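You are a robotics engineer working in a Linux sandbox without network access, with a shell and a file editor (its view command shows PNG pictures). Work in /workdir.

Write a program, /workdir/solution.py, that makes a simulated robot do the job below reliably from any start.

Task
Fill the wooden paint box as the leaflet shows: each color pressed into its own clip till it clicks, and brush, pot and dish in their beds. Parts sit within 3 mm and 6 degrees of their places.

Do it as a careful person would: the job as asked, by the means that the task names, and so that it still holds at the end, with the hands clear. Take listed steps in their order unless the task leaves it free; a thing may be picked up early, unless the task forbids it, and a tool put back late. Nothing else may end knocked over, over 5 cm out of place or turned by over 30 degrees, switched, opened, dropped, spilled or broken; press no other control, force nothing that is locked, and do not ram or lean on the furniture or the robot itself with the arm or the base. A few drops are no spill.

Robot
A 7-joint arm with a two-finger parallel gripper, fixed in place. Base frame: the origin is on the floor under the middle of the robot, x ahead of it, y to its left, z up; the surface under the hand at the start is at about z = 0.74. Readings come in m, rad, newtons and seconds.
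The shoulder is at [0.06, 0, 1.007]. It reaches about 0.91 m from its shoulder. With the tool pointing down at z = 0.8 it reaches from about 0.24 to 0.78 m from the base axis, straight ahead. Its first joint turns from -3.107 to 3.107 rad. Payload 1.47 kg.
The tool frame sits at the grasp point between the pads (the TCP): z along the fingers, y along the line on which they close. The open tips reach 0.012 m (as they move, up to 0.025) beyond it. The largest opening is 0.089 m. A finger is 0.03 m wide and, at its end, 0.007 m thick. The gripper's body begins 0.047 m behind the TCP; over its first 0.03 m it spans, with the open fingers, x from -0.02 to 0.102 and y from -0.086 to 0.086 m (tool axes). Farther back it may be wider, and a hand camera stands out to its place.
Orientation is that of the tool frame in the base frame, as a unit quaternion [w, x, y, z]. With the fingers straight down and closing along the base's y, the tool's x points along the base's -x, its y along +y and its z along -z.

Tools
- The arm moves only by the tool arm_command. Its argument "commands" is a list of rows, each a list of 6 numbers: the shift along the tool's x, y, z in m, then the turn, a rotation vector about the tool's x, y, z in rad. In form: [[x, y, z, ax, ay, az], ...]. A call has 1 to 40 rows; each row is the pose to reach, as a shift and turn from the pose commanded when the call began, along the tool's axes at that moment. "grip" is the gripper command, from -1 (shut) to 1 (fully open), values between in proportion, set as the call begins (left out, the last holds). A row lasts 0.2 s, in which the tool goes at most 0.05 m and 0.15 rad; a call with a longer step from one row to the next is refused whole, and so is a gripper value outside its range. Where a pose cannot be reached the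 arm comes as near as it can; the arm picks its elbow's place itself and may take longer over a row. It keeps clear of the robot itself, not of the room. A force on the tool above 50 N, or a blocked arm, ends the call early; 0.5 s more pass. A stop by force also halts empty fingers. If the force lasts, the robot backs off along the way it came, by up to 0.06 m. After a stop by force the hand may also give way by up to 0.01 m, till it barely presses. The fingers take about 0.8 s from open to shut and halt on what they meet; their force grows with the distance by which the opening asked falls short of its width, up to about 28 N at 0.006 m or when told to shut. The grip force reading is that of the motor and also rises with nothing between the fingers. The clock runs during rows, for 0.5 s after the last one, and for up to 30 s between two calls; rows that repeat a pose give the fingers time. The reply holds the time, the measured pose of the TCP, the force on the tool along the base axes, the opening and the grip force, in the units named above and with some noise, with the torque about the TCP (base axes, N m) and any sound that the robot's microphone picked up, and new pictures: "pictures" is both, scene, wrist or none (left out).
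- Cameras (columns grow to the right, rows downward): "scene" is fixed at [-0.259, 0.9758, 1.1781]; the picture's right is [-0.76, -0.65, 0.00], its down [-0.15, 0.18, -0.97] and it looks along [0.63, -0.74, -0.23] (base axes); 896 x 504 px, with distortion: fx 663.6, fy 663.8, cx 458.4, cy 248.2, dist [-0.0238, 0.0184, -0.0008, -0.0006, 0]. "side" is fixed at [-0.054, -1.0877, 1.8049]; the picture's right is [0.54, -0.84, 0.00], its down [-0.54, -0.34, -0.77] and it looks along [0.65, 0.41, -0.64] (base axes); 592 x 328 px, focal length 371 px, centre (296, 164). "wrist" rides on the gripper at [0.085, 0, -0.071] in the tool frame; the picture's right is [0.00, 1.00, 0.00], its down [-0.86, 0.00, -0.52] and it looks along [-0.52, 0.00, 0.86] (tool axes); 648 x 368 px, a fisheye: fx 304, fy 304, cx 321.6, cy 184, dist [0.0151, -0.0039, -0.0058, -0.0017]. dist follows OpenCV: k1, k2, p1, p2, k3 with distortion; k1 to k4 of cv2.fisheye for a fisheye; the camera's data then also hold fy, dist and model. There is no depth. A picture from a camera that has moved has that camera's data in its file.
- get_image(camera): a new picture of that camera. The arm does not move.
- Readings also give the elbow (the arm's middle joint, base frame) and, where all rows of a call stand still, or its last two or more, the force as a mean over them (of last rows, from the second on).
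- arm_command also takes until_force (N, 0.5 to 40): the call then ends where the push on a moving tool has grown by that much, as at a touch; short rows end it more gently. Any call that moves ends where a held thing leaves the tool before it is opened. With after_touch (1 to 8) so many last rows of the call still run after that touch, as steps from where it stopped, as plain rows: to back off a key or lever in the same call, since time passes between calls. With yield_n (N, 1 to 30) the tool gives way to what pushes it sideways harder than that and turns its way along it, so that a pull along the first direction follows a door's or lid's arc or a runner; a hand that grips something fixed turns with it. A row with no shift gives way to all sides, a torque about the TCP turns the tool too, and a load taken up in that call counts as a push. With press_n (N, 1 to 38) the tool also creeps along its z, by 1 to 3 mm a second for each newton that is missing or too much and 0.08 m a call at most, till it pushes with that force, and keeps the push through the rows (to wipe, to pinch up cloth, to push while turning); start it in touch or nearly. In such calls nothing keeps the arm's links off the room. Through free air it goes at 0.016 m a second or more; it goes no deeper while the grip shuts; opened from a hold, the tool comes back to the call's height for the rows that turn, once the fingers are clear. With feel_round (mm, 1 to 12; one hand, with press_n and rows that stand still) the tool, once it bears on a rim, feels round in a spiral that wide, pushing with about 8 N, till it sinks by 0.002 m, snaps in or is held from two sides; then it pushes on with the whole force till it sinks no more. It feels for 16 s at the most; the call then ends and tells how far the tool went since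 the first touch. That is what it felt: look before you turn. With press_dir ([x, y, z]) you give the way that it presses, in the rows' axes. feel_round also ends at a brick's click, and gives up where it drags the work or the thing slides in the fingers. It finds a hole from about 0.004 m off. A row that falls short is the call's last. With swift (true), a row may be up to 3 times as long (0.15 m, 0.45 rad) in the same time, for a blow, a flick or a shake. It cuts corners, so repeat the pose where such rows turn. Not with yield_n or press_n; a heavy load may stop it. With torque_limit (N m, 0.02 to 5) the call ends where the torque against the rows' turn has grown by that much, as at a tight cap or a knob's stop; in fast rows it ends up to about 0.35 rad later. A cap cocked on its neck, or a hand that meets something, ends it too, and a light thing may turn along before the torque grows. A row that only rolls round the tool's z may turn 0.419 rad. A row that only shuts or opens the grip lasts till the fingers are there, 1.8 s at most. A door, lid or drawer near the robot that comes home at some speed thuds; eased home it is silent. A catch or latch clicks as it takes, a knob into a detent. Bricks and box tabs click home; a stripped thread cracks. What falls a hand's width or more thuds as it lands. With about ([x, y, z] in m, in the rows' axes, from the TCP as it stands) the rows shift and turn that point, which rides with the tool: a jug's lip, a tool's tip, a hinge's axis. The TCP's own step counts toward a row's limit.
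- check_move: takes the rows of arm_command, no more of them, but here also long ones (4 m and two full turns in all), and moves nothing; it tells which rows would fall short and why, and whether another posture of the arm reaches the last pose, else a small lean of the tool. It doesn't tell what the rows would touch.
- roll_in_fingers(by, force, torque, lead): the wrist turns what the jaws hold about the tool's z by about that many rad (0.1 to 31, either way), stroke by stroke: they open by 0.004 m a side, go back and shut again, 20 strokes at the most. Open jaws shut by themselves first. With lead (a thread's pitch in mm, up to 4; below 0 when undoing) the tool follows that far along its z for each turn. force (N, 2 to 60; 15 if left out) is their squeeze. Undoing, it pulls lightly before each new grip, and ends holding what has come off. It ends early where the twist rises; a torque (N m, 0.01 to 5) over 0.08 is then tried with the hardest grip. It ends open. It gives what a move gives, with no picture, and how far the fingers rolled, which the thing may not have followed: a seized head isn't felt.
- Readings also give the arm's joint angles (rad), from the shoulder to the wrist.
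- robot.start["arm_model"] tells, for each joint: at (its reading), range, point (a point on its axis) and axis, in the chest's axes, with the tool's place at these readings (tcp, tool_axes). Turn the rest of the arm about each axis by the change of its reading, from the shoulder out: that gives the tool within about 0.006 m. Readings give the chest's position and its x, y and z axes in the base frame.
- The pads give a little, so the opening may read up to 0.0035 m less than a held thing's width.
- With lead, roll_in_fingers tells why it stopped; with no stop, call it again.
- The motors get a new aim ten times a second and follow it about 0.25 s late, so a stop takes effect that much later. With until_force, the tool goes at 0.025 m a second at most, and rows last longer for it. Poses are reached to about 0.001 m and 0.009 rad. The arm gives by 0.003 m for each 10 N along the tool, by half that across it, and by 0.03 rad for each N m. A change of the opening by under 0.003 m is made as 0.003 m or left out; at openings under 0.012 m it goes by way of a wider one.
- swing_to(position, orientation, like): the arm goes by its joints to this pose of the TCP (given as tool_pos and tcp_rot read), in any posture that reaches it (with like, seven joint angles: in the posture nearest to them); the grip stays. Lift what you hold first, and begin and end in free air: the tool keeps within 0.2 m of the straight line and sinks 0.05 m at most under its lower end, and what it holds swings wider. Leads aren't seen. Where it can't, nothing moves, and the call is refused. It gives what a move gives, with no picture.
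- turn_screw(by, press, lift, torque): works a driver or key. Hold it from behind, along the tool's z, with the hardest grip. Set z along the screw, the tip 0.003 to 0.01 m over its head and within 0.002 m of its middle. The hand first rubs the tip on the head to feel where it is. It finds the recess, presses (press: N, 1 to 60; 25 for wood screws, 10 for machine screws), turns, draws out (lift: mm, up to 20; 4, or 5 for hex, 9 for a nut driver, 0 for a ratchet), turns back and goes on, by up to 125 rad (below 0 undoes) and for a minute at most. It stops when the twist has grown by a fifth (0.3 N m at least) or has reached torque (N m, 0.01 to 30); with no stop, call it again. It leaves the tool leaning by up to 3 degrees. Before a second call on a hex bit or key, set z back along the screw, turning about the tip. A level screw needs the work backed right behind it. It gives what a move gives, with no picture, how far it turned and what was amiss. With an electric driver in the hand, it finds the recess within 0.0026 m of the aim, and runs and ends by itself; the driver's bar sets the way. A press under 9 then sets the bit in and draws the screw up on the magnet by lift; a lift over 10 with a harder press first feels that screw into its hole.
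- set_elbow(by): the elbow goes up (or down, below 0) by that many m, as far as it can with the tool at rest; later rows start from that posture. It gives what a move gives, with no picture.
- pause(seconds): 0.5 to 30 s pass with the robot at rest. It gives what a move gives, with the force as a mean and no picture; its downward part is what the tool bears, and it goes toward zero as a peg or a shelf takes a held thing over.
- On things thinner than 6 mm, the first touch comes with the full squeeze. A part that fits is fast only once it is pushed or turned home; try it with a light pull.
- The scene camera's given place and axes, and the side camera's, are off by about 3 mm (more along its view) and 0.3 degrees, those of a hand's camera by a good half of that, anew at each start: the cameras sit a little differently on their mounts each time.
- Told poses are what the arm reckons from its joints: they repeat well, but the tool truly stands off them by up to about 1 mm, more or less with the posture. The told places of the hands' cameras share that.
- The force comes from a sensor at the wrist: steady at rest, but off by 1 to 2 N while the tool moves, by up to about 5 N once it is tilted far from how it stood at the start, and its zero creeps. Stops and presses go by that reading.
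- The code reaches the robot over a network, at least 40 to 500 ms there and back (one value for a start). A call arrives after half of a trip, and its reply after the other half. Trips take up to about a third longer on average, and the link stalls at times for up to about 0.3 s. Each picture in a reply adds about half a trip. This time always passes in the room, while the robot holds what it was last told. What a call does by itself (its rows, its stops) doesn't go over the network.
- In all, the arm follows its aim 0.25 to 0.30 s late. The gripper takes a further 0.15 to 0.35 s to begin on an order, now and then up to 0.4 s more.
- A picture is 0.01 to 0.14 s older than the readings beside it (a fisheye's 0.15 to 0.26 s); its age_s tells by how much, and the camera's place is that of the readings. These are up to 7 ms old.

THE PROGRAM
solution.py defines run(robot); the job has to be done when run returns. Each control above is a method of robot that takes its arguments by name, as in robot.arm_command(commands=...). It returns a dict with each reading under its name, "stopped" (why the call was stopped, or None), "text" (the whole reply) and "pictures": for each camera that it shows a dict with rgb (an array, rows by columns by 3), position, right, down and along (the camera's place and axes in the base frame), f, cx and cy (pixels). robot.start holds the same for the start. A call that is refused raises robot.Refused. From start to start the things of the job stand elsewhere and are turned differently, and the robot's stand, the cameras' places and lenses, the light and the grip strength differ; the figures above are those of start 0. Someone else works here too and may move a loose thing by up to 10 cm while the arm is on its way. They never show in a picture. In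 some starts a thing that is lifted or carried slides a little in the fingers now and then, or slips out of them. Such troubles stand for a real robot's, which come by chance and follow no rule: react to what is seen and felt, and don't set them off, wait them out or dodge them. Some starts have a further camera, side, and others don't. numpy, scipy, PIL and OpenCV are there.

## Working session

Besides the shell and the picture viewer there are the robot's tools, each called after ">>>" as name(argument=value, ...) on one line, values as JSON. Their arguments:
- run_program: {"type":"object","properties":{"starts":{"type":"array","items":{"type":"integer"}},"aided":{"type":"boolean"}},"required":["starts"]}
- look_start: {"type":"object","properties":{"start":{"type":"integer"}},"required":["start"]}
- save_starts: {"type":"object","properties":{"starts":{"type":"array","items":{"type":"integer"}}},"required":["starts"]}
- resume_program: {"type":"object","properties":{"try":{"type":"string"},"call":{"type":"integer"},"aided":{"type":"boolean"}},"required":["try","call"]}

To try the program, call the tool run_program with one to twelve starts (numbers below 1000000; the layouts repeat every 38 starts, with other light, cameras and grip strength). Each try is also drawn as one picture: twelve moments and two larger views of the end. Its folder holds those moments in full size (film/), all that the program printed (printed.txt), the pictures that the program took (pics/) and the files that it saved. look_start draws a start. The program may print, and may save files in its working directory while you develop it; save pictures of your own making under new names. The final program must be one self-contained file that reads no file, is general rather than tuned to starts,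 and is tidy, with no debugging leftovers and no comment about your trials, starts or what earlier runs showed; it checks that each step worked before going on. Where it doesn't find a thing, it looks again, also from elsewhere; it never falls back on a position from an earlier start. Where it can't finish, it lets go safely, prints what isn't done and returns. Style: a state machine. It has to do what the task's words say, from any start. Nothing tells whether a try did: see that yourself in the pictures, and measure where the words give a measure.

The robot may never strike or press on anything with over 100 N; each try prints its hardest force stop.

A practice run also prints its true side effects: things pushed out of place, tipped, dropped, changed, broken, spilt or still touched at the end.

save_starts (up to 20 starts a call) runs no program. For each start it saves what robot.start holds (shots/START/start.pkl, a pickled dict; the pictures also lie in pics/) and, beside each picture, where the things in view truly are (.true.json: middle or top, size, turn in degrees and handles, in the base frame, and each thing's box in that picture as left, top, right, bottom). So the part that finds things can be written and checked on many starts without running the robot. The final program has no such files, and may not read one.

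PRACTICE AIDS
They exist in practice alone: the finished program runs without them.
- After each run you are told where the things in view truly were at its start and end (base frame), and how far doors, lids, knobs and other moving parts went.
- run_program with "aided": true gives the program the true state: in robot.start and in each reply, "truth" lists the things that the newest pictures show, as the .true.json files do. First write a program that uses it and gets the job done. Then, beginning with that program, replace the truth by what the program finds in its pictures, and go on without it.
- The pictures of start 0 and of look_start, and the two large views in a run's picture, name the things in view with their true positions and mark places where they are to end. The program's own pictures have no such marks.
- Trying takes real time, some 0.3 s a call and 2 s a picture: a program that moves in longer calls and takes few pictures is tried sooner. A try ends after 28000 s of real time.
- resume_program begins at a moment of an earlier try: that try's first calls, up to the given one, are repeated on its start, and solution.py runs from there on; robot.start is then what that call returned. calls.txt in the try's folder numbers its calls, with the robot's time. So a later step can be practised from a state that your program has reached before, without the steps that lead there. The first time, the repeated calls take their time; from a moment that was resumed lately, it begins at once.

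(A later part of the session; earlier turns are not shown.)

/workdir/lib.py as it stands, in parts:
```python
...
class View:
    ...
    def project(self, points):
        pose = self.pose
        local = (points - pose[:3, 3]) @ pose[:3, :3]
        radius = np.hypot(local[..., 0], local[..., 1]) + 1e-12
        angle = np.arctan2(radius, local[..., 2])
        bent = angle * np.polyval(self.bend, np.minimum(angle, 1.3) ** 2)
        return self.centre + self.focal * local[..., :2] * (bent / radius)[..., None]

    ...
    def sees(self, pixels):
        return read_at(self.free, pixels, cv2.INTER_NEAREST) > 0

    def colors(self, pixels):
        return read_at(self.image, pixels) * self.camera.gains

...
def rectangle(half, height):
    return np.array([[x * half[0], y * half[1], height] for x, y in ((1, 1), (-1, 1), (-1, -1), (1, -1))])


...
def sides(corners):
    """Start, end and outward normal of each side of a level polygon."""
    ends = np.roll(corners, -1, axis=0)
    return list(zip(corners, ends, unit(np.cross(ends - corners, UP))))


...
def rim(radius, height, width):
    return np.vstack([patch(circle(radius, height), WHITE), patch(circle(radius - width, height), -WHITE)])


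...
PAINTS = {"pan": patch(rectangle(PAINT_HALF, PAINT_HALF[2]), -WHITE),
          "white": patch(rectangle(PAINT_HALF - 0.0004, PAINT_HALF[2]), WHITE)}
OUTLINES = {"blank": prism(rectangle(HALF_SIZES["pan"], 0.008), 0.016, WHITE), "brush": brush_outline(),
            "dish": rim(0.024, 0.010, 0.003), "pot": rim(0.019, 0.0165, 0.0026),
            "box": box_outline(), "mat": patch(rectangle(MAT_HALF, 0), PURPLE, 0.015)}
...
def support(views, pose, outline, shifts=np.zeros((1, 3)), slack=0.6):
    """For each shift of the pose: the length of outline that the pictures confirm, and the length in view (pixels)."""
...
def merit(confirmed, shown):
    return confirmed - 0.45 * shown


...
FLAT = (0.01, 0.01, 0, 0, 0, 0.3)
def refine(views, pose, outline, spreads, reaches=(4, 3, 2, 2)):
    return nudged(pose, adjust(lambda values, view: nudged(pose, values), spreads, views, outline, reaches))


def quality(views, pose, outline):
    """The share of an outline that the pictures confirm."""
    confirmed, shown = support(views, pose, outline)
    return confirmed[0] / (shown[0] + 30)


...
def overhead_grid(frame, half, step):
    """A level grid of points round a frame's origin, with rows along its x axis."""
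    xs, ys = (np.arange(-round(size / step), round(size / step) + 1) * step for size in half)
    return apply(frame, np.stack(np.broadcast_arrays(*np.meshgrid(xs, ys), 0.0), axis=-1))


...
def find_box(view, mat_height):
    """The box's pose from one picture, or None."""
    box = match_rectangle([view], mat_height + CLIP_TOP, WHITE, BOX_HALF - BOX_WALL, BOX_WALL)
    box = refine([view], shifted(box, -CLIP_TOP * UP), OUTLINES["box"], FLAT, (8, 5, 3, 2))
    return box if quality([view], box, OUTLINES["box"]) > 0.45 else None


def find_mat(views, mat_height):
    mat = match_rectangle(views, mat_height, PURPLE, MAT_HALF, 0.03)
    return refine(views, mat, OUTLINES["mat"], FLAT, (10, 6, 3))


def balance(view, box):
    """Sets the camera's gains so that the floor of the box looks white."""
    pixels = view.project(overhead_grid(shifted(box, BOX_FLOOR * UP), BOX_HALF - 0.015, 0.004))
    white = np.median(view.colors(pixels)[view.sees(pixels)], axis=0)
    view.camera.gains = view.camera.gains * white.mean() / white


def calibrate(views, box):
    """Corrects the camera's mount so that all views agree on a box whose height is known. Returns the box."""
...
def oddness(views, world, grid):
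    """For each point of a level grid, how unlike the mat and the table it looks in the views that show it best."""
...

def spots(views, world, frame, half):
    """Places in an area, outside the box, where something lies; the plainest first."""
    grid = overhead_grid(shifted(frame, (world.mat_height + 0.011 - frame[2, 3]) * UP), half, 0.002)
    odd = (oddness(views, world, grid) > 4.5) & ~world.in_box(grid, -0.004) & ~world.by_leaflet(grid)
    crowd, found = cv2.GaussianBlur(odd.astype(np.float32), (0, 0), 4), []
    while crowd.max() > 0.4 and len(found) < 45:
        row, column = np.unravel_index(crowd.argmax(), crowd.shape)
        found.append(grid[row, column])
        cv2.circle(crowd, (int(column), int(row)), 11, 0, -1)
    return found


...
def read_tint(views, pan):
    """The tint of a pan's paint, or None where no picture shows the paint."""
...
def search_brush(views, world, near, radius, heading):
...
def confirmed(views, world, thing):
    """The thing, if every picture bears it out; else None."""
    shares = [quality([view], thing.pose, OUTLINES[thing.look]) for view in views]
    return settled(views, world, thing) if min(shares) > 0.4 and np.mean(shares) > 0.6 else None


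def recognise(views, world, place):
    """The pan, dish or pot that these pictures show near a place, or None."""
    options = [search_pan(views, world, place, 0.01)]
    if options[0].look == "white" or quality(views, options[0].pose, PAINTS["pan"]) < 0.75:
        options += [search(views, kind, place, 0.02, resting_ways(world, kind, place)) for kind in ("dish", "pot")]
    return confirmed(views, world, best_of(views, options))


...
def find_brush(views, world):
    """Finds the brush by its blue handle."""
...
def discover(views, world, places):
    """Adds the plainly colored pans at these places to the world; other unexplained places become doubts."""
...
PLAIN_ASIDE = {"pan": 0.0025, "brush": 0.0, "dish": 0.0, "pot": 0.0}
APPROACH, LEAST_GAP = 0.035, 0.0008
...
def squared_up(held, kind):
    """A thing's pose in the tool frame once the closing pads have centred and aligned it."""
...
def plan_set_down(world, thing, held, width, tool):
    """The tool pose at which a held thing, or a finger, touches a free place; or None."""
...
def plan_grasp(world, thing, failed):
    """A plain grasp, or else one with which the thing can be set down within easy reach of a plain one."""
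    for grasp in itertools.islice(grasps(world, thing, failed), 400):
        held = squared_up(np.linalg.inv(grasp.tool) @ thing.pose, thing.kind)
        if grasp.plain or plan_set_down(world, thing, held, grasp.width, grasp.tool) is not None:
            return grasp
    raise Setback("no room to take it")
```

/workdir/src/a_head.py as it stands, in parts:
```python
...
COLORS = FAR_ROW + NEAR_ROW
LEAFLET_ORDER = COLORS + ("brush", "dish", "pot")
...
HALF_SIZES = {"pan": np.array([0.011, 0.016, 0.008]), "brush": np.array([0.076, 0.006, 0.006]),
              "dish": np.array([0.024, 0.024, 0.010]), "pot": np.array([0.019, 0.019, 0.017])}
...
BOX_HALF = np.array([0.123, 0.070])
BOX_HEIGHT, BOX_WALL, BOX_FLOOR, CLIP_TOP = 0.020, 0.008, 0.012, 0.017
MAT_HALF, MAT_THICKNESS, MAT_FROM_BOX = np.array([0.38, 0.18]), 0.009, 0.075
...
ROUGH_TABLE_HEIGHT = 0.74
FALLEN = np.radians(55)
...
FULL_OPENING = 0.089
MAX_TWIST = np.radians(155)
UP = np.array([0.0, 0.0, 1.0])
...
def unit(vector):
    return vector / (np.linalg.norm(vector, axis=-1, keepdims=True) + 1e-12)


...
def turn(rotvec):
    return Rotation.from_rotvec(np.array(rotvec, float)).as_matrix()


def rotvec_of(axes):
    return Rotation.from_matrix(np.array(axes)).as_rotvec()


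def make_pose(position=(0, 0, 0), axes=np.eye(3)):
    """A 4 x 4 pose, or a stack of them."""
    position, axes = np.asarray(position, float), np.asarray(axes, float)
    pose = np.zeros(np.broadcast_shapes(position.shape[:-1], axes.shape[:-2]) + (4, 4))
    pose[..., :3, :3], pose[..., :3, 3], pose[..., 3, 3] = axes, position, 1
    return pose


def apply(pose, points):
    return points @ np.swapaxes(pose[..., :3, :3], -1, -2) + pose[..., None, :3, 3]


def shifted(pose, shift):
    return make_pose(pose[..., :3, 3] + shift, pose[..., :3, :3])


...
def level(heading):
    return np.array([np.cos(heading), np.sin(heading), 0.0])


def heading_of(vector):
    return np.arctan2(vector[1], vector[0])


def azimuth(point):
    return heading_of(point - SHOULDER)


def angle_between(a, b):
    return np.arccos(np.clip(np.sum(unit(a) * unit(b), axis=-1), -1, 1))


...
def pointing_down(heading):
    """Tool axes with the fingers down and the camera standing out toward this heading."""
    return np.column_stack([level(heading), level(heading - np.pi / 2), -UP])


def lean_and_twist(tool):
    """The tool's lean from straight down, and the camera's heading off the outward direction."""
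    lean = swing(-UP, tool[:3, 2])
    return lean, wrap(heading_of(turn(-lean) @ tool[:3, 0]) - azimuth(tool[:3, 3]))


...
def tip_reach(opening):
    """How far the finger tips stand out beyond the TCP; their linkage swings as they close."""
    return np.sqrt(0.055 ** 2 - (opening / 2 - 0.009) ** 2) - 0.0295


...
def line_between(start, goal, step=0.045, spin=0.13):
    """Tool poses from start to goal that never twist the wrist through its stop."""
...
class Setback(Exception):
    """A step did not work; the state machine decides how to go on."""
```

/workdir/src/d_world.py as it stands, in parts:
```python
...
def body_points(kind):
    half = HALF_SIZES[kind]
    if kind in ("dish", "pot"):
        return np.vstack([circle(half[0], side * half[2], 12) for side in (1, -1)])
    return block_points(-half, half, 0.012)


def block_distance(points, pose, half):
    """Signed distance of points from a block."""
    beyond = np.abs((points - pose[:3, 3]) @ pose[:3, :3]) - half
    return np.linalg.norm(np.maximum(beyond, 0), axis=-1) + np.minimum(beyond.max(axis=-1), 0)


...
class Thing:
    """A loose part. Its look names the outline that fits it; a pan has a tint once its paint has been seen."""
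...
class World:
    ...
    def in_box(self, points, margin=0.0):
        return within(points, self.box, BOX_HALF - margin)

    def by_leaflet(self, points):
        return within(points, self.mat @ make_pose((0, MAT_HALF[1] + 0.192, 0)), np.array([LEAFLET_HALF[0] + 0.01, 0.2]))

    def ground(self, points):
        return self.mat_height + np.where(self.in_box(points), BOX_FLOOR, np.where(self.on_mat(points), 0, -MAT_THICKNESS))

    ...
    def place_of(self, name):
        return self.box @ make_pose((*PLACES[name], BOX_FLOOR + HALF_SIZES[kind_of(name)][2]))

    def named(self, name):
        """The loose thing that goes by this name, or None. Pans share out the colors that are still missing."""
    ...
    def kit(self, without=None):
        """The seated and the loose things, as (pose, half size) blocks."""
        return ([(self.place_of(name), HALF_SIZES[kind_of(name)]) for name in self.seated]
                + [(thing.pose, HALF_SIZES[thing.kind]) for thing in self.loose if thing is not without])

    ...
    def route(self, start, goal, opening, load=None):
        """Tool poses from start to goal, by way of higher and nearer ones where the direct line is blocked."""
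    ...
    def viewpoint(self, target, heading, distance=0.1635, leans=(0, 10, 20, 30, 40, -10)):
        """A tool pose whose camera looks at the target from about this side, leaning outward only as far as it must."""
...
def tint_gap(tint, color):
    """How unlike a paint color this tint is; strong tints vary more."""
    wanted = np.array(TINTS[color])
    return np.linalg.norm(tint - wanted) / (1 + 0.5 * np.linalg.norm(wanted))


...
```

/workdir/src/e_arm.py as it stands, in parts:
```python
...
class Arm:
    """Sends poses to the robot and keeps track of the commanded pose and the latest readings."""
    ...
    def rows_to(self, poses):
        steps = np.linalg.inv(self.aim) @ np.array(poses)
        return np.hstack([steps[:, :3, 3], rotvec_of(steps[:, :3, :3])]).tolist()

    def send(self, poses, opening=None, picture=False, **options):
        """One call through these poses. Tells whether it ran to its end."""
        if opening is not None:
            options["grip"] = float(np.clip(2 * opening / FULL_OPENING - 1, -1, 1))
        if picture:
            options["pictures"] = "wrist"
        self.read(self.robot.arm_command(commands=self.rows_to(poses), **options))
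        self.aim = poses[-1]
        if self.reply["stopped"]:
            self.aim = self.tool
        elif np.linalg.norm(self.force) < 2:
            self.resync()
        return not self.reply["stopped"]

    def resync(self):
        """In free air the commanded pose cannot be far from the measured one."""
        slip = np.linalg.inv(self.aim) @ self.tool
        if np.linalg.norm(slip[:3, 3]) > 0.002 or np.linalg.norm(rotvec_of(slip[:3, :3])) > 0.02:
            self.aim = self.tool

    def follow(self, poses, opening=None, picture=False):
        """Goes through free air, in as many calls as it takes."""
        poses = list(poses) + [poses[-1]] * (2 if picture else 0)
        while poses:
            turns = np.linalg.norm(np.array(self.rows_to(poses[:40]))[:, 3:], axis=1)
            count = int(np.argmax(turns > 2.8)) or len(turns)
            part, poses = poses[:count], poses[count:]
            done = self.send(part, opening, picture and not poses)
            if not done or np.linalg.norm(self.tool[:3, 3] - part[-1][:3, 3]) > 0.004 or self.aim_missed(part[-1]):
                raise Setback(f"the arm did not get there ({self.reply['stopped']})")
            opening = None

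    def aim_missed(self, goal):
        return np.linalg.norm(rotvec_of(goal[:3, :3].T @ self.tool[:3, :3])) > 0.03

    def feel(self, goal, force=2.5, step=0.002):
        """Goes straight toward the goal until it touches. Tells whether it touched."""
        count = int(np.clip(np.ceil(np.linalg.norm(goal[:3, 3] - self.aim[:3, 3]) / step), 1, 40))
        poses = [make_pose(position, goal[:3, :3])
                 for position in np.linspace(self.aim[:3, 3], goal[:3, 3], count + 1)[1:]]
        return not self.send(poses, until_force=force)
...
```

```bash
cd /workdir; grep -h -i -m3 -E "left the tool|snap" runs/00[4-7]_start0/printed.txt | head -8; grep -h -m2 -B8 -A6 "heard" runs/00[4-7]_start0/printed.txt | head -50; head -5 runs/006_start0/calls.txt
```

```text
go ['heard: snap'] [0.5646 0.144  0.781 ] err mm [ 0.3  0.6 12.5] deg [ 0.   -0.16 -0.16] F [-12.1, -6.4, 28.1] gap 0.032 28.0 t 27.8 None
step 27.8 [0.5649, 0.1446, 0.7935] [-12.1, -6.4, 28.1] [0.05, 0.3, 0.09] 0.032 ['heard: snap']
press 62.7 [0.5657, 0.1194, 0.794] [-8.3, -5.9, 23.6] [-0.11, 0.28, 0.06] 0.032 ['heard: snap']
go ["stopped in row 9: the force on the tool changed by as much as was asked; the commanded pose now lies on the row's line, as far along as the tool got"] [0.5648 0.1444 0.79  ] err mm [-0.2 -0.4  5. ] deg [-0.16 -0.    0.32] F [0.1, 0.1, 0.3] gap 0.032 27.3 t 19.1 stopped in row 9: the force on the tool changed by as much as was asked; the commanded pose now lies on the row's line, as far along as the tool got
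touch 19.1 [0.5646, 0.144, 0.795] [0.1, 0.1, 0.3] [-0.01, 0.03, 0.0] 0.032 ["stopped in row 9: the force on the tool changed by as much as was asked; the commanded pose now lies on the row's line, as far along as the tool got"]
step 20.3 [0.5647, 0.1442, 0.7949] [-1.5, -0.5, 4.1] [0.01, 0.06, 0.01] 0.032 []
step 21.6 [0.5647, 0.1443, 0.7948] [-3.4, -1.6, 8.5] [-0.01, 0.12, 0.03] 0.032 []
step 22.8 [0.5647, 0.1447, 0.7947] [-5.0, -2.5, 12.8] [-0.03, 0.2, 0.04] 0.032 []
step 24.1 [0.5648, 0.1448, 0.7946] [-7.1, -3.7, 16.9] [-0.03, 0.21, 0.04] 0.032 []
step 25.3 [0.5648, 0.1449, 0.7945] [-7.1, -3.5, 20.2] [-0.03, 0.24, 0.06] 0.032 []
step 26.6 [0.5649, 0.1449, 0.7945] [-8.8, -4.5, 24.4] [-0.03, 0.27, 0.1] 0.032 []
go ['heard: snap'] [0.5646 0.144  0.781 ] err mm [ 0.3  0.6 12.5] deg [ 0.   -0.16 -0.16] F [-12.1, -6.4, 28.1] gap 0.032 28.0 t 27.8 None
step 27.8 [0.5649, 0.1446, 0.7935] [-12.1, -6.4, 28.1] [0.05, 0.3, 0.09] 0.032 ['heard: snap']
step 29.1 [0.5651, 0.1447, 0.7935] [-13.4, -7.2, 32.0] [-0.03, 0.41, 0.1] 0.032 []
step 30.3 [0.5652, 0.1448, 0.7934] [-13.3, -6.9, 35.1] [-0.05, 0.45, 0.09] 0.032 []
step 31.6 [0.5654, 0.1451, 0.7919] [-13.6, -6.6, 35.5] [-0.07, 0.45, 0.06] 0.032 []
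step 32.8 [0.5653, 0.1453, 0.7911] [-14.1, -7.1, 37.5] [-0.01, 0.47, 0.07] 0.032 []
[([0.565, 0.146, 0.769], 90.0, 0)] [([0.536, 0.051, 0.759], -90.0, 0)]
open 36.1 [0.5653, 0.1453, 0.7911] [0.1, 0.1, 0.1] [0.0, 0.01, 0.01] 0.0389 []
1 3.1 s arm_command
2 5.6 s arm_command
3 7.2 s arm_command
4 8.8 s arm_command
5 11.0 s arm_command
```

```bash
cd /workdir; python - <<'E'
p='/workdir/src/e_arm.py'
s=open(p).read()
a=s.index('    def send(')
s=s[:a]+'''    def send(self, poses, opening=None, picture=False, **options):
        """One call through these poses. Tells whether it ran to its end."""
        if opening is not None:
            options["grip"] = float(np.clip(2 * opening / FULL_OPENING - 1, -1, 1))
        if picture:
            options["pictures"] = "wrist"
        self.read(self.robot.arm_command(commands=self.rows_to(poses), **options))
        self.aim = self.tool if self.reply["stopped"] else poses[-1]
        return not self.reply["stopped"]

    def is_at(self, goal):
        slip = np.linalg.inv(goal) @ self.tool
        return np.linalg.norm(slip[:3, 3]) < 0.004 and np.linalg.norm(rotvec_of(slip[:3, :3])) < 0.03

    def follow(self, poses, opening=None, picture=False):
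        """Goes through free air, in as many calls as it takes, and lets the arm come to rest before a picture."""
        poses = list(poses)
        while poses:
            turns = np.linalg.norm(np.array(self.rows_to(poses[:35]))[:, 3:], axis=1)
            count = int(np.argmax(turns > 2.8)) or len(turns)
            part, poses = poses[:count], poses[count:]
            shoot = picture and not poses
            if not self.send(part + part[-1:] * (5 if shoot else 1), opening, shoot) or not self.is_at(part[-1]):
                self.aim = self.tool
                raise Setback(f"the arm did not get there ({self.reply['stopped'] or 'out of reach'})")
            opening = None

    def correct_to(self, goal):
        """Goes to a near goal from where the tool is measured to be, which makes up for the last move's error."""
        self.aim = self.tool
        self.follow(line_between(self.aim, goal, 0.015))

    def feel(self, goal, force=3.0, step=0.004):
        """Goes straight toward the goal until it touches. Tells whether it touched."""
        start = self.aim[:3, 3]
        count = int(np.clip(np.ceil(np.linalg.norm(goal[:3, 3] - start) / step), 1, 40))
        poses = [make_pose(position, goal[:3, :3]) for position in np.linspace(start, goal[:3, 3], count + 1)[1:]]
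        if self.send(poses, until_force=force):
            return False
        if "force" not in self.reply["stopped"]:
            raise Setback(self.reply["stopped"])
        line = unit(goal[:3, 3] - start)
        self.aim = shifted(goal, line * (line @ (self.tool - goal)[:3, 3]))
        return True

    def push_down(self, force, idle):
        """Bears down with about this force and gives way sideways, so that the work is not dragged along."""
        load = self.force - idle
        step = load * (1, 1, 0) / SIDE_STIFFNESS - max(force - load[2], 1.0) / DOWN_STIFFNESS * UP
        return self.send([shifted(self.aim, step)] * 3)

    def set_opening(self, opening, picture=False):
        self.send([self.aim] * (3 if picture else 1), opening, picture)

    def swing_to(self, goal):
        """Goes by the joints into the plain elbow-up posture."""
        x, y, z, w = Rotation.from_matrix(goal[:3, :3]).as_quat().tolist()
        like = [azimuth(goal[:3, 3]), 0.0, 0.0, 2.0, 0.0, 1.3, -lean_and_twist(goal)[1]]
        self.read(self.robot.swing_to(position=goal[:3, 3].tolist(), orientation=[w, x, y, z],
                                      like=[float(angle) for angle in like]))
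        self.aim = goal if self.is_at(goal) else self.tool
'''
open(p,'w').write(s)
p='/workdir/src/a_head.py'
s=open(p).read()
s=s.replace('''MAX_TWIST =''','''DOWN_STIFFNESS, SIDE_STIFFNESS = 2400, 6700
MAX_TWIST =''')
open(p,'w').write(s)
p='/workdir/src/d3_things.py'
s=open(p).read()
s=s.replace('''def spots(views, world, frame, half):
    """Places in an area, outside the box, where something lies; the plainest first."""
    grid = overhead_grid(shifted(frame, (world.mat_height + 0.011 - frame[2, 3]) * UP), half, 0.002)
    odd = (oddness(views, world, grid) > 4.5) & ~world.in_box(grid, -0.004) & ~world.by_leaflet(grid)
    crowd, found''','''def spots(views, world, half):
    """Places round the box where something lies."""
    grid = overhead_grid(world.mat @ make_pose((0, -0.1, 0.011)), half, 0.002)
    return blobs(grid, (oddness(views, world, grid) > 4.5) & ~world.in_box(grid, -0.004) & ~world.by_leaflet(grid))


def changes(before, after, world):
    """Places in the box that look different in two pictures, each given with the box's pose at its time."""
    local = overhead_grid(make_pose(BOX_HEIGHT * UP), BOX_HALF, 0.002)
    logs, seen = [], True
    for view, box in (before, after):
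        pixels = view.project(apply(box, local))
        logs.append(np.log(view.colors(pixels) + 12))
        seen = seen & view.sees(pixels)
    difference = logs[1] - logs[0]
    difference = np.abs(difference - np.median(difference[seen], axis=0)).max(axis=-1)
    return blobs(apply(world.box, local), seen & (difference > 0.1))


def blobs(grid, odd):
    """The middles of the patches in a mask over a grid, the plainest first."""
    crowd, found''')
s+='''

def paint_side(views, pan):
    """Decides which of its two broad faces a fallen pan has its paint on."""
    flipped = pan.pose @ make_pose(axes=turn((0, np.pi, 0)))
    ways = [Thing(look, pose) for look in PAINTS for pose in (pan.pose, flipped)]
    pan = max(ways, key=lambda way: merit(*support(views, way.pose, PAINTS[way.look], slack=0.8))[0])
    pan.tint = read_tint(views, pan) if pan.look == "pan" else None
    return pan


def held_outline(view, thing, held):
    """Where the picture shows the markings of a thing in the hand, as pixels of its corners."""
    outline = PAINTS.get(thing.look, OUTLINES[thing.look])
    pose = refine([view], view.tool @ held, outline, (0.003, 0.003, 0.003, 0.05, 0.05, 0.05), (7, 4, 2, 2))
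    corners = rectangle(np.minimum(HALF_SIZES[thing.kind], 0.04), HALF_SIZES[thing.kind][2])
    return view.project(apply(pose, corners)), quality([view], pose, outline)
'''
open(p,'w').write(s)
E
cat > src/f_job.py <<'E'


# ---------------------------------------------------------------- the job, as a state machine

HOMES = [make_pose((0.48, aside, 1.05), turn(0.45 * level(-np.pi / 2)) @ pointing_down(0.1)) for aside in (0.08, -0.15, 0.25)]
CARRY_HEIGHT = 0.045
RIM_SEARCH = ((0, 0), (0.0012, 0), (-0.0012, 0), (0, 0.001), (0, -0.001), (0.0022, 0), (-0.0022, 0))
PRESS_FORCES = (7, 13, 19, 24, 29, 34, 38, 42, 45, 47)
MAX_SETBACKS, MAX_GRASPS, MAX_SURVEYS = 40, 12, 4


class Job:
    """Each state is a method that does one step, checks it, and returns the next state."""

    def __init__(self, robot):
        self.arm = Arm(robot)
        self.refused = robot.Refused
        self.world = None
        self.name = self.thing = None
        self.grasp = self.held = self.held_marks = None
        self.box_record = None
        self.snaps_before = 0
        self.failed_grasps, self.given_up = [], []
        self.counts = Counter()

    def run(self):
        state = self.find_the_box
        while state:
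            try:
                state = state()
            except (Setback, self.refused) as trouble:
                print(f"{state.__name__}, {self.name or 'start'}: {trouble}")
                self.counts["setbacks"] += 1
                state = None if state == self.finish else self.recover if self.counts["setbacks"] < MAX_SETBACKS else self.finish
        missing = [name for name in LEAFLET_ORDER if not self.world or name not in self.world.seated]
        print("Not done: " + ", ".join(missing) if missing else "The box is filled.")

    # ---- moving and looking

    @property
    def load(self):
        return None if self.held is None else apply(self.held, body_points(self.thing.kind))

    def go(self, goal, opening=None, picture=False):
        widest = max(self.arm.opening, opening or 0)
        self.arm.follow(self.world.route(self.arm.aim, goal, round(widest, 3), self.load), opening, picture)

    def look(self, target, heading, **options):
        """The view of a target from about this side, in a list; an empty one where the hand cannot go there."""
        tool = self.world.viewpoint(target, heading, **options)
        if tool is None:
            return []
        self.go(tool, FULL_OPENING, picture=True)
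        return [self.arm.view()]

    def look_closely(self, target):
        """Views from two opposite sides, so that the errors of the camera's mount cancel."""
        first = np.pi / 2 if lean_and_twist(self.arm.aim)[1] > 0 else -np.pi / 2
        return [view for side in (first, -first) for view in self.look(target, azimuth(target) + side)]

    def look_at_box(self):
        """Measures where the box stands, from straight above."""
        views = self.look(shifted(self.world.box, BOX_HEIGHT * UP)[:3, 3], heading_of(self.world.box[:3, 1]),
                          distance=0.17, leans=(22, 12, 32))
        self.refit_box(views)
        return views[0], self.world.box

    def refit_box(self, views):
        box = refine(views, self.world.box, OUTLINES["box"], FLAT, (8, 5, 3, 2)) if views else None
        if box is None or min(quality([view], box, OUTLINES["box"]) for view in views) < 0.5:
            raise Setback("the box is not where it was")
        self.world.box = box

    def box_from_home(self, mat_height):
        for home in HOMES:
            self.arm.swing_to(home)
            self.arm.follow([home], FULL_OPENING if self.held is None else None, picture=True)
            view = self.arm.view()
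            box = find_box(view, mat_height)
            if box is not None:
                return view, box
        raise Setback("the box is not in sight")

    def identify(self, views, place):
        """The pan, dish or pot near a place. A fallen pan is also looked at from both of its broad sides."""
        thing = recognise(views, self.world, place) if views else None
        if thing and thing.kind == "pan" and FALLEN < thing.tilt < np.pi - FALLEN:
            if thing.look != "pan" or thing.tint is None:
                facing = heading_of(thing.pose[:3, 2])
                views = views + self.look(thing.position, facing) + self.look(thing.position, facing + np.pi)
                thing = paint_side(views, thing)
        return thing

    def fingertips_over(self, point):
        """The tool pose, lined up with the box, at which the shut fingertips touch this point."""
        return make_pose(point + tip_reach(0) * UP, pointing_down(heading_of(self.world.box[:3, 0])))

    def let_go(self, retreat):
        self.arm.set_opening(self.arm.opening + 0.011)
        self.held = None
        self.arm.follow(line_between(self.arm.aim, shifted(self.arm.aim, retreat), 0.01))

    # ---- getting to know the table

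    def find_the_box(self):
        view, box = self.box_from_home(ROUGH_TABLE_HEIGHT + MAT_THICKNESS)
        balance(view, box)
        self.world = World(box, box @ make_pose((0, MAT_FROM_BOX, 0)))
        floor = self.fingertips_over(self.world.place_of("dish")[:3, 3] - HALF_SIZES["dish"][2] * UP)
        self.go(shifted(floor, 0.04 * UP), 0.0)
        if not self.arm.feel(shifted(floor, -0.02 * UP), step=0.002):
            raise Setback("the floor of the box was not felt")
        box = shifted(box, (self.arm.tool - floor)[2, 3] * UP)
        self.world = World(box, box @ make_pose((0, MAT_FROM_BOX, 0)))
        self.arm.follow([shifted(self.arm.aim, 0.04 * UP)])
        views, along = [view], heading_of(box[:3, 0])
        for place, heading, distance in ((0.02, 0, 0.17), (0, np.pi / 2, 0.2), (0, 2.3, 0.15), (-0.02, np.pi, 0.17)):
            views += self.look(apply(box, np.array([[place, 0, 0.015]]))[0], along + heading, distance=distance)
        self.world.box = calibrate(views, box)
        self.box_record = self.look_at_box()
        return self.survey

    def survey(self):
        """Looks over the whole work area; each further survey for the same thing looks from other places."""
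        world, views = self.world, []
        again = self.counts["surveys", self.name]
        self.counts["surveys", self.name] += 1
        columns = np.array([-0.33, -0.11, 0.11, 0.33]) * (1 + 0.2 * again)
        for row, (depth, leans) in enumerate(((0.06, (25, 15, 35, 45)), (-0.11, (25, 15, 35, 5)), (-0.27, (15, 5, -5)))):
            for column in columns[::-1] if row % 2 else columns:
                target = apply(world.mat, np.array([[column, depth, 0]]))[0]
                views += self.look(target, azimuth(target) + 0.5 * (again % 2), distance=0.26, leans=leans)
        mat = find_mat(views, world.mat_height)
        if quality(views, mat, OUTLINES["mat"]) > 0.4:
            world.mat = mat
        world.loose, world.doubts = [], []
        brush = None if "brush" in world.seated else find_brush(views, world)
        world.loose += [brush] if brush else []
        discover(views, world, spots(views, world, (0.55 + 0.05 * again, 0.32)))
        world.doubts = changes(self.box_record, self.look_at_box(), world) + world.doubts
        return self.clarify

    def clarify(self):
        """Takes a close look at every place where the survey saw something that it could not name."""
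        world, puzzles = self.world, []
        while world.doubts:
            place = world.doubts.pop(int(np.argmin([np.linalg.norm(p - self.arm.tool[:3, 3]) for p in world.doubts])))
            if any(block_distance(place, thing.pose, HALF_SIZES[thing.kind]) < 0.008 for thing in world.loose):
                continue
            views = self.look_closely(place)
            thing = self.identify(views, place)
            if thing is None and views and "brush" not in world.seated and not world.named("brush"):
                thing = find_brush(views, world)
            if thing and all(block_distance(thing.position, *part) > 0.002 for part in world.kit()):
                world.loose.append(thing)
            else:
                puzzles.append(place)
        world.doubts = puzzles
        return self.choose

    # ---- one thing after another

    def choose(self):
        self.name = next((name for name in LEAFLET_ORDER if name not in self.world.seated + self.given_up), None)
        if self.name is None:
            return self.check_all
        self.thing = self.world.named(self.name)
        if self.counts["grasps", self.name] >= MAX_GRASPS or (
                self.thing is None and self.counts["surveys", self.name] >= MAX_SURVEYS):
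            self.given_up.append(self.name)
            return self.choose
        return self.inspect if self.thing else self.survey

    def inspect(self):
        """Measures the chosen thing from close by, and makes sure that it is the right one."""
        world, old = self.world, self.thing
        self.counts["grasps", self.name] += 1
        views = self.look_closely(old.position * (1, 1, 0) + (world.ground(old.position) + 0.008) * UP)
        world.loose.remove(old)
        if old.kind == "brush" and views:
            self.thing = confirmed(views, world, search_brush(views, world, old.position, 0.012, heading_of(old.pose[:3, 0])))
        else:
            self.thing = self.identify(views, old.position)
        if self.thing is None:
            print(f"inspect, {self.name}: it is no longer where it was")
            return self.survey
        world.loose.append(self.thing)
        return self.take if world.named(self.name) is self.thing else self.choose

    def take(self):
        arm, thing = self.arm, self.thing
        self.grasp = grasp = plan_grasp(self.world, thing, self.failed_grasps)
        self.failed_grasps.append(grasp.tool)
        self.go(shifted(grasp.tool, grasp.retreat), grasp.opening, picture=True)
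        view, outline = arm.view(), OUTLINES[thing.look]
        seen = refine([view], thing.pose, outline, FLAT)
        if quality([view], seen, outline) < 0.4 or np.linalg.norm((seen - thing.pose)[:3, 3]) > 0.004:
            self.failed_grasps.pop()
            return self.inspect
        if arm.feel(grasp.tool, force=4.0):
            if np.linalg.norm((arm.tool - grasp.tool)[:3, 3]) > 0.002:
                raise Setback("the fingers met something on the way down")
        elif not arm.is_at(grasp.tool):
            raise Setback("it is out of reach this way")
        arm.set_opening(0.0, picture=True)
        if not grasp.width - 0.004 < arm.opening < grasp.width + (0.002 if grasp.plain else 0.012):
            arm.set_opening(grasp.opening)
            raise Setback("the fingers did not close on it")
        self.held = squared_up(np.linalg.inv(arm.tool) @ thing.pose, thing.kind)
        self.held_marks = held_outline(arm.view(), thing, self.held)[0]
        self.world.loose.remove(thing)
        lowest = apply(arm.tool, self.load)[:, 2].min()
        rise = max(self.world.mat_height + CARRY_HEIGHT - lowest, 0.025)
        arm.follow(line_between(arm.aim, shifted(arm.aim, rise * UP), 0.015))
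        self.failed_grasps.pop()
        return self.carry if grasp.plain else self.set_down

    def seat(self):
        """The tool pose at which the held thing lies in its place."""
        place = self.world.place_of(self.name)
        if self.thing.kind != "brush":
            place = place @ make_pose(axes=turn(heading_of(self.held[0, :3]) * -UP))
            if self.thing.kind == "pan":
                place[:3, :3] = self.world.box[:3, :3] @ np.diag(np.sign([self.held[0, 0], self.held[0, 0], 1]))
        return place @ np.linalg.inv(self.held)

    def carry(self):
        """Brings the thing over its place, and checks that neither it nor the box has shifted."""
        rise = CARRY_HEIGHT - BOX_FLOOR
        self.go(shifted(self.seat(), rise * UP), picture=True)
        view = self.arm.view()
        marks, share = held_outline(view, self.thing, self.held)
        if share < 0.3 or np.linalg.norm(marks - self.held_marks, axis=1).mean() > 1.8:
            print(f"carry, {self.name}: it has shifted in the fingers")
            return self.set_down
        self.refit_box([self.box_record[0], view])
        return self.lay_brush if self.name == "brush" else self.insert

    def insert(self):
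        """Lowers the thing into its clip or ring by touch, trying a little to each side if it lands on the rim."""
        arm, seat = self.arm, self.seat()
        self.snaps_before = arm.snaps
        arm.correct_to(shifted(seat, 0.02 * UP))
        for aside in RIM_SEARCH:
            goal = shifted(seat, self.world.box[:3, :2] @ aside)
            arm.correct_to(shifted(goal, 0.0135 * UP))
            arm.correct_to(shifted(goal, 0.009 * UP))
            arm.aim = arm.tool
            touched = arm.feel(shifted(goal, -0.002 * UP), step=0.002)
            if (arm.tool - goal)[2, 3] < 0.003 or not touched:
                self.let_go(0.025 * UP)
                return self.press if self.thing.kind == "pan" else self.check_one
            arm.follow([shifted(arm.aim, 0.014 * UP)])
        raise Setback("it does not go in")

    def press(self):
        """Presses the pan with the shut fingertips, harder step by step, until the clip clicks."""
        arm, place = self.arm, self.world.place_of(self.name)
        top = self.fingertips_over(apply(place, np.array([[PLAIN_ASIDE["pan"], 0, HALF_SIZES["pan"][2]]]))[0])
        arm.set_opening(0.0)
        arm.correct_to(shifted(top, 0.008 * UP))
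        idle = arm.force
        if not arm.feel(shifted(top, -0.003 * UP), step=0.002) or (arm.tool - top)[2, 3] > 0.0035:
            raise Setback("it does not lie in its clip")
        for force in PRESS_FORCES:
            if arm.snaps > self.snaps_before or not arm.push_down(force, idle):
                break
        arm.send([shifted(top, 0.01 * UP), shifted(top, 0.03 * UP)])
        if arm.snaps == self.snaps_before:
            raise Setback("the clip did not click")
        return self.check_one

    def lay_brush(self):
        """The fingers do not fit between the pans, so they open just above them."""
        arm, seat = self.arm, self.seat()
        rise = self.world.mat_height + BOX_FLOOR + 2 * HALF_SIZES["pan"][2] + 0.001 + tip_reach(0.018) - seat[2, 3]
        arm.correct_to(shifted(seat, (rise + 0.011) * UP))
        arm.correct_to(shifted(seat, (rise + 0.005) * UP))
        arm.aim = arm.tool
        if arm.feel(shifted(seat, rise * UP), step=0.002) and (arm.tool - seat)[2, 3] > rise + 0.003:
            raise Setback("its bed is blocked")
        self.let_go(0.025 * UP)
        return self.check_one

    def check_one(self):
        record = self.look_at_box()
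        if not sits_right([record[0]], self.world, self.name):
            raise Setback("it does not sit in its place")
        self.box_record = record
        self.world.seated.append(self.name)
        return self.choose

    def set_down(self):
        """Stands the held thing upright on a free place, from where it can be taken afresh."""
        arm, thing = self.arm, self.thing
        thing.pose = arm.tool @ self.held
        goal = plan_set_down(self.world, thing, self.held, self.grasp.width, arm.aim)
        if goal is None:
            raise Setback("no free place to set it down")
        self.go(shifted(goal, CARRY_HEIGHT * UP))
        arm.follow([shifted(goal, 0.03 * UP), shifted(goal, 0.018 * UP)])
        arm.feel(shifted(goal, -0.004 * UP), step=0.002)
        thing.pose = arm.tool @ self.held
        self.let_go(APPROACH * unit(UP - goal[:3, 2]))
        self.world.loose.append(thing)
        arm.follow([shifted(arm.aim, 0.02 * UP)])
        return self.inspect

    # ---- troubles, and the end

    def rise(self):
        """Backs straight out of whatever the hand is near, and up."""
        arm = self.arm
        arm.aim = arm.tool
        height = self.world.mat_height + 0.1 - arm.tool[2, 3] if self.world else 0
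        if height > 0:
            back = shifted(arm.tool, min(height, 0.03) * unit(UP - arm.tool[:3, 2]))
            inward = -0.03 * level(azimuth(back[:3, 3])) * (np.hypot(*back[:2, 3]) > 0.7)
            arm.follow(line_between(arm.tool, back, 0.015) + line_between(back, shifted(back, height * UP + inward), 0.03))

    def recover(self):
        if self.held is not None and self.arm.opening < 0.6 * self.grasp.width:
            print(f"{self.name} slipped out of the fingers")
            self.held = None
        self.rise()
        if self.box_record is None:
            return self.find_the_box
        self.go(HOMES[0])
        self.world.box = self.box_from_home(self.world.mat_height)[1]
        return self.survey if self.held is None else self.set_down

    def check_all(self):
        views = [self.look_at_box()[0]]
        for name in list(self.world.seated):
            if not sits_right(views, self.world, name):
                self.world.seated.remove(name)
        done = len(self.world.seated) + len(self.given_up) == len(LEAFLET_ORDER)
        return self.finish if done else self.survey

    def finish(self):
        if self.held is not None and self.arm.opening > 0.6 * self.grasp.width:
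            self.arm.aim = self.arm.tool
            for _ in range(4):
                if self.arm.feel(shifted(self.arm.aim, -0.1 * UP)):
                    break
            self.let_go(0.02 * UP)
        self.rise()
        return None


def run(robot):
    Job(robot).run()
E
cat >> src/d3_things.py <<'E'


def sits_right(views, world, name):
    """Whether the pictures show the named thing in its place, well within 3 mm and 6 degrees."""
    place = world.place_of(name)
    look = "pan" if name in COLORS[1:] else name
    outline = PAINTS.get(look, OUTLINES[look])
    pose = refine(views, place, outline, FLAT, (7, 4, 2, 2))
    askew = 0 if name in ("dish", "pot") else angle_between(pose[:3, 0], place[:3, 0])
    return quality(views, pose, outline) > 0.3 and np.linalg.norm((pose - place)[:3, 3]) < 0.0026 and askew < 0.09
E
cat > src/z_dev.py <<'E'


# ---- DEV
import pickle
LOG=[]; PICS=[]
def _log(*a):
    LOG.append(' '.join(str(np.round(x,4).tolist()) if isinstance(x,(np.ndarray,np.floating,float)) else str(x) for x in a))
def _wrap(cls,name):
    f=getattr(cls,name)
    def g(self,*a,**k):
        _log('==',name,self.name,'t',self.arm.reply['time_s'],'call',CALLS[0])
        STATE[0]=name+' '+str(self.name)
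        try: return f(self,*a,**k)
        except Exception as e:
            _log('!!',repr(e),self.arm.reply['text'].replace('\n',' / ')[:400]); raise
        finally:
            if name in('inspect','clarify') :
                for t in ([self.thing] if name=='inspect' else self.world.loose):
                    if t: _log('   thing',t.look,t.position,'tilt',round(np.degrees(t.tilt)),t.tint,None if t.tint is None else min(COLORS,key=lambda c:tint_gap(t.tint,c)))
                if name=='clarify': _log('   doubts',np.array(self.world.doubts))
            if name=='take' and self.grasp: _log('   grasp',self.grasp.plain,self.grasp.width,self.grasp.opening,np.degrees(angle_between(self.grasp.tool[:3,2],-UP)).round(),'gap',self.arm.opening,None if self.held is None else self.held[:3,3])
            if name in('check_one','find_the_box') and self.world: _log('   box',self.world.box[:3,3],np.degrees(heading_of(self.world.box[:3,0])).round(2))
    g.__name__=name; setattr(cls,name,g)
STATE=['']; CALLS=[0]; JOB=[None]
for n in 'find_the_box survey clarify inspect take carry insert press lay_brush check_one set_down recover check_all finish'.split(): _wrap(Job,n)
_read=Arm.read
def read(self,reply):
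    _read(self,reply); CALLS[0]+=1
    if STATE[0].split(' ')[0] in('insert','press','lay_brush','set_down','take','find_the_box') or reply.get('stopped'):
        j=JOB[0]; rel=''
        if j and j.world and STATE[0].split(' ')[0] in('insert','lay_brush') and j.held is not None: rel=(((self.tool@j.held)[:3,3]-j.world.place_of(j.name)[:3,3])@j.world.box[:3,:3]*1e3).round(1)
        _log('     ',self.tool[:3,3],rel,'F',self.force.round(1),'gap',self.opening,(reply.get('stopped') or '')[:60],[l for l in reply['text'].splitlines() if l.startswith('heard')] or '')
Arm.read=read
_view=Arm.view
def view(self):
    v=_view(self); p=dict(self.reply['pictures']['wrist']); p['rgb']=cv2.imencode('.png',p['rgb'])[1]
    j=JOB[0]
    PICS.append(dict(state=STATE[0],picture=p,tool=self.tool,opening=self.opening,truth=self.reply.get('truth'),mount=self.camera.mount,gains=self.camera.gains,box=j.world and j.world.box,mat=j.world and j.world.mat,held=j.held,seated=j.world and list(j.world.seated),joints=self.reply['joint angles']))
    v.index=len(PICS)-1; _log('      pic',v.index)
    return v
Arm.view=view
_ho=held_outline
def held_outline(view,thing,held):
    r=_ho(view,thing,held); j=JOB[0]
    _log('   held q',r[1].round(2),'vs',(r[0]-j.held_marks).mean(0).round(2) if STATE[0].startswith('carry') else (r[0]-view.project(apply(view.tool@held,rectangle(np.minimum(HALF_SIZES[thing.kind],0.04),HALF_SIZES[thing.kind][2])))).mean(0).round(2),np.linalg.norm(r[0]-j.held_marks,axis=1).mean().round(2) if STATE[0].startswith('carry') else '')
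    return r
_sr=sits_right
def sits_right(views,world,name):
    place=world.place_of(name); look="pan" if name in COLORS[1:] else name; outline=PAINTS.get(look,OUTLINES[look])
    pose=refine(views,place,outline,FLAT,(7,4,2,2)); r=_sr(views,world,name)
    _log('   sits',name,r,((pose-place)[:3,3]@place[:3,:3]*1e3).round(1),np.degrees(angle_between(pose[:3,0],place[:3,0])).round(1),quality(views,pose,outline).round(2))
    return r
def run(robot):
    import traceback
    JOB[0]=Job(robot)
    try: JOB[0].run()
    except Exception: print(traceback.format_exc()[-900:])
    print('t',JOB[0].arm.reply['time_s'],'pics',len(PICS),'calls',CALLS[0])
    open('log.txt','w').write('\n'.join(LOG)); pickle.dump(PICS,open('pics.pkl','wb'))
E
cat > mk.sh <<'E'
cd /workdir; cat src/a_head.py src/b_view.py src/c_outline.py src/d_world.py src/d2_sight.py src/d3_things.py src/d4_grasp.py > lib.py
cat lib.py src/e_arm.py src/f_job.py > clean.py
cat clean.py src/z_dev.py $1 > solution.py
python -c "import ast;ast.parse(open('solution.py').read())"
E
sh mk.sh; python -m pyflakes clean.py 2>&1 | head; wc -l clean.py; df -h /workdir | tail -1
```

```text
python3.13: No module named pyflakes
1546 clean.py
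/dev/vda        252G  2.3G   79G   3% /
```

```bash
cd /workdir; python - <<'E'
p='/workdir/src/f_job.py'
s=open(p).read()
s=s.replace('''            place = place @ make_pose(axes=turn(heading_of(self.held[0, :3]) * -UP))
            if self.thing.kind == "pan":
                place[:3, :3] = self.world.box[:3, :3] @ np.diag(np.sign([self.held[0, 0], self.held[0, 0], 1]))
''','''            place = place @ make_pose(axes=turn(heading_of(self.held[0, :3]) * -UP))
''')
s=s.replace("MAX_SETBACKS, MAX_GRASPS, MAX_SURVEYS = 40,","MAX_SETBACKS, MAX_GRASPS, MAX_SURVEYS = 4,")
open(p,'w').write(s)
E
sh mk.sh
```

```text
(no output)
```

>>> run_program(starts=[0])

```text
start 0: the program ran to its end; ended at 1896 s after 799 calls; force stops 0; side effects: none; picture: runs/011_start0/film.png
truly, at the start (base frame, m): water pot middle [0.71, -0.105, 0.766], turned 35.0 degrees; mixing dish middle [0.633, -0.196, 0.759], turned -48.0 degrees; water brush middle [0.672, 0.315, 0.755], turned -166.0 degrees; white paint pan middle [0.545, -0.29, 0.757], turned 100.0 degrees; yellow paint pan middle [0.44, 0.402, 0.757], turned -57.0 degrees; orange paint pan middle [0.373, 0.061, 0.748], turned -62.0 degrees; red paint pan middle [0.322, 0.236, 0.748], turned 49.0 degrees; pink paint pan middle [0.44, 0.316, 0.757], turned -21.0 degrees; purple paint pan middle [0.655, 0.133, 0.757], turned 179.0 degrees; blue paint pan middle [0.646, 0.049, 0.757], turned 173.0 degrees; teal paint pan middle [0.451, -0.243, 0.757], turned 161.0 degrees; green paint pan middle [0.431, -0.106, 0.757], turned -35.0 degrees; brown paint pan middle [0.566, 0.403, 0.757], turned -43.0 degrees; grey paint pan middle [0.35, -0.124, 0.748], turned 166.0 degrees; black paint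 pan middle [0.501, 0.396, 0.757], turned 140.0 degrees; wooden paint box middle [0.535, 0.05, 0.759], turned -90.0 degrees
truly, at the end (base frame, m): water pot middle [0.711, -0.105, 0.766], turned 35.0 degrees; mixing dish middle [0.634, -0.196, 0.759], turned -49.0 degrees; water brush middle [0.673, 0.315, 0.755], turned -166.0 degrees; white paint pan middle [0.567, 0.146, 0.769], turned 90.0 degrees; yellow paint pan middle [0.567, 0.121, 0.769], turned -90.0 degrees; orange paint pan middle [0.567, 0.096, 0.769], turned -90.0 degrees; red paint pan middle [0.567, 0.071, 0.769], turned -90.0 degrees; pink paint pan middle [0.567, 0.046, 0.769], turned -90.0 degrees; purple paint pan middle [0.566, 0.021, 0.769], turned 89.0 degrees; blue paint pan middle [0.509, 0.147, 0.769], turned 90.0 degrees; teal paint pan middle [0.509, 0.122, 0.769], turned 90.0 degrees; green paint pan middle [0.509, 0.097, 0.769], turned -90.0 degrees; brown paint pan middle [0.508, 0.072, 0.77], turned -91.0 degrees; grey paint pan middle [0.35, -0.124, 0.748], turned 166.0 degrees; black paint pan middle [0.502, 0.396, 0.757], turned 140.0 degrees; wooden paint box middle [0.538, 0.051, 0.759], turned -90.0 degrees
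carry, yellow: it has shifted in the fingers
carry, yellow: it has shifted in the fingers
carry, yellow: it has shifted in the fingers
carry, red: it has shifted in the fingers
carry, pink: it has shifted in the fingers
insert, pink: it does not go in
carry, pink: it has shifted in the fingers
insert, pink: it does not go in
carry, pink: it has shifted in the fingers
carry, purple: it has shifted in the fingers
carry, blue: it has shifted in the fingers
insert, blue: it does not go in
carry, blue: it has shifted in the fingers
carry, teal: it has shifted in the fingers
carry, teal: it has shifted in the fingers
inspect, brown: it is no longer where it was
carry, brown: it has shifted in the fingers
insert, brown: it does not go in
Not done: brown, grey, black, brush, dish, pot
t 1895.9 pics 204 calls 800
```

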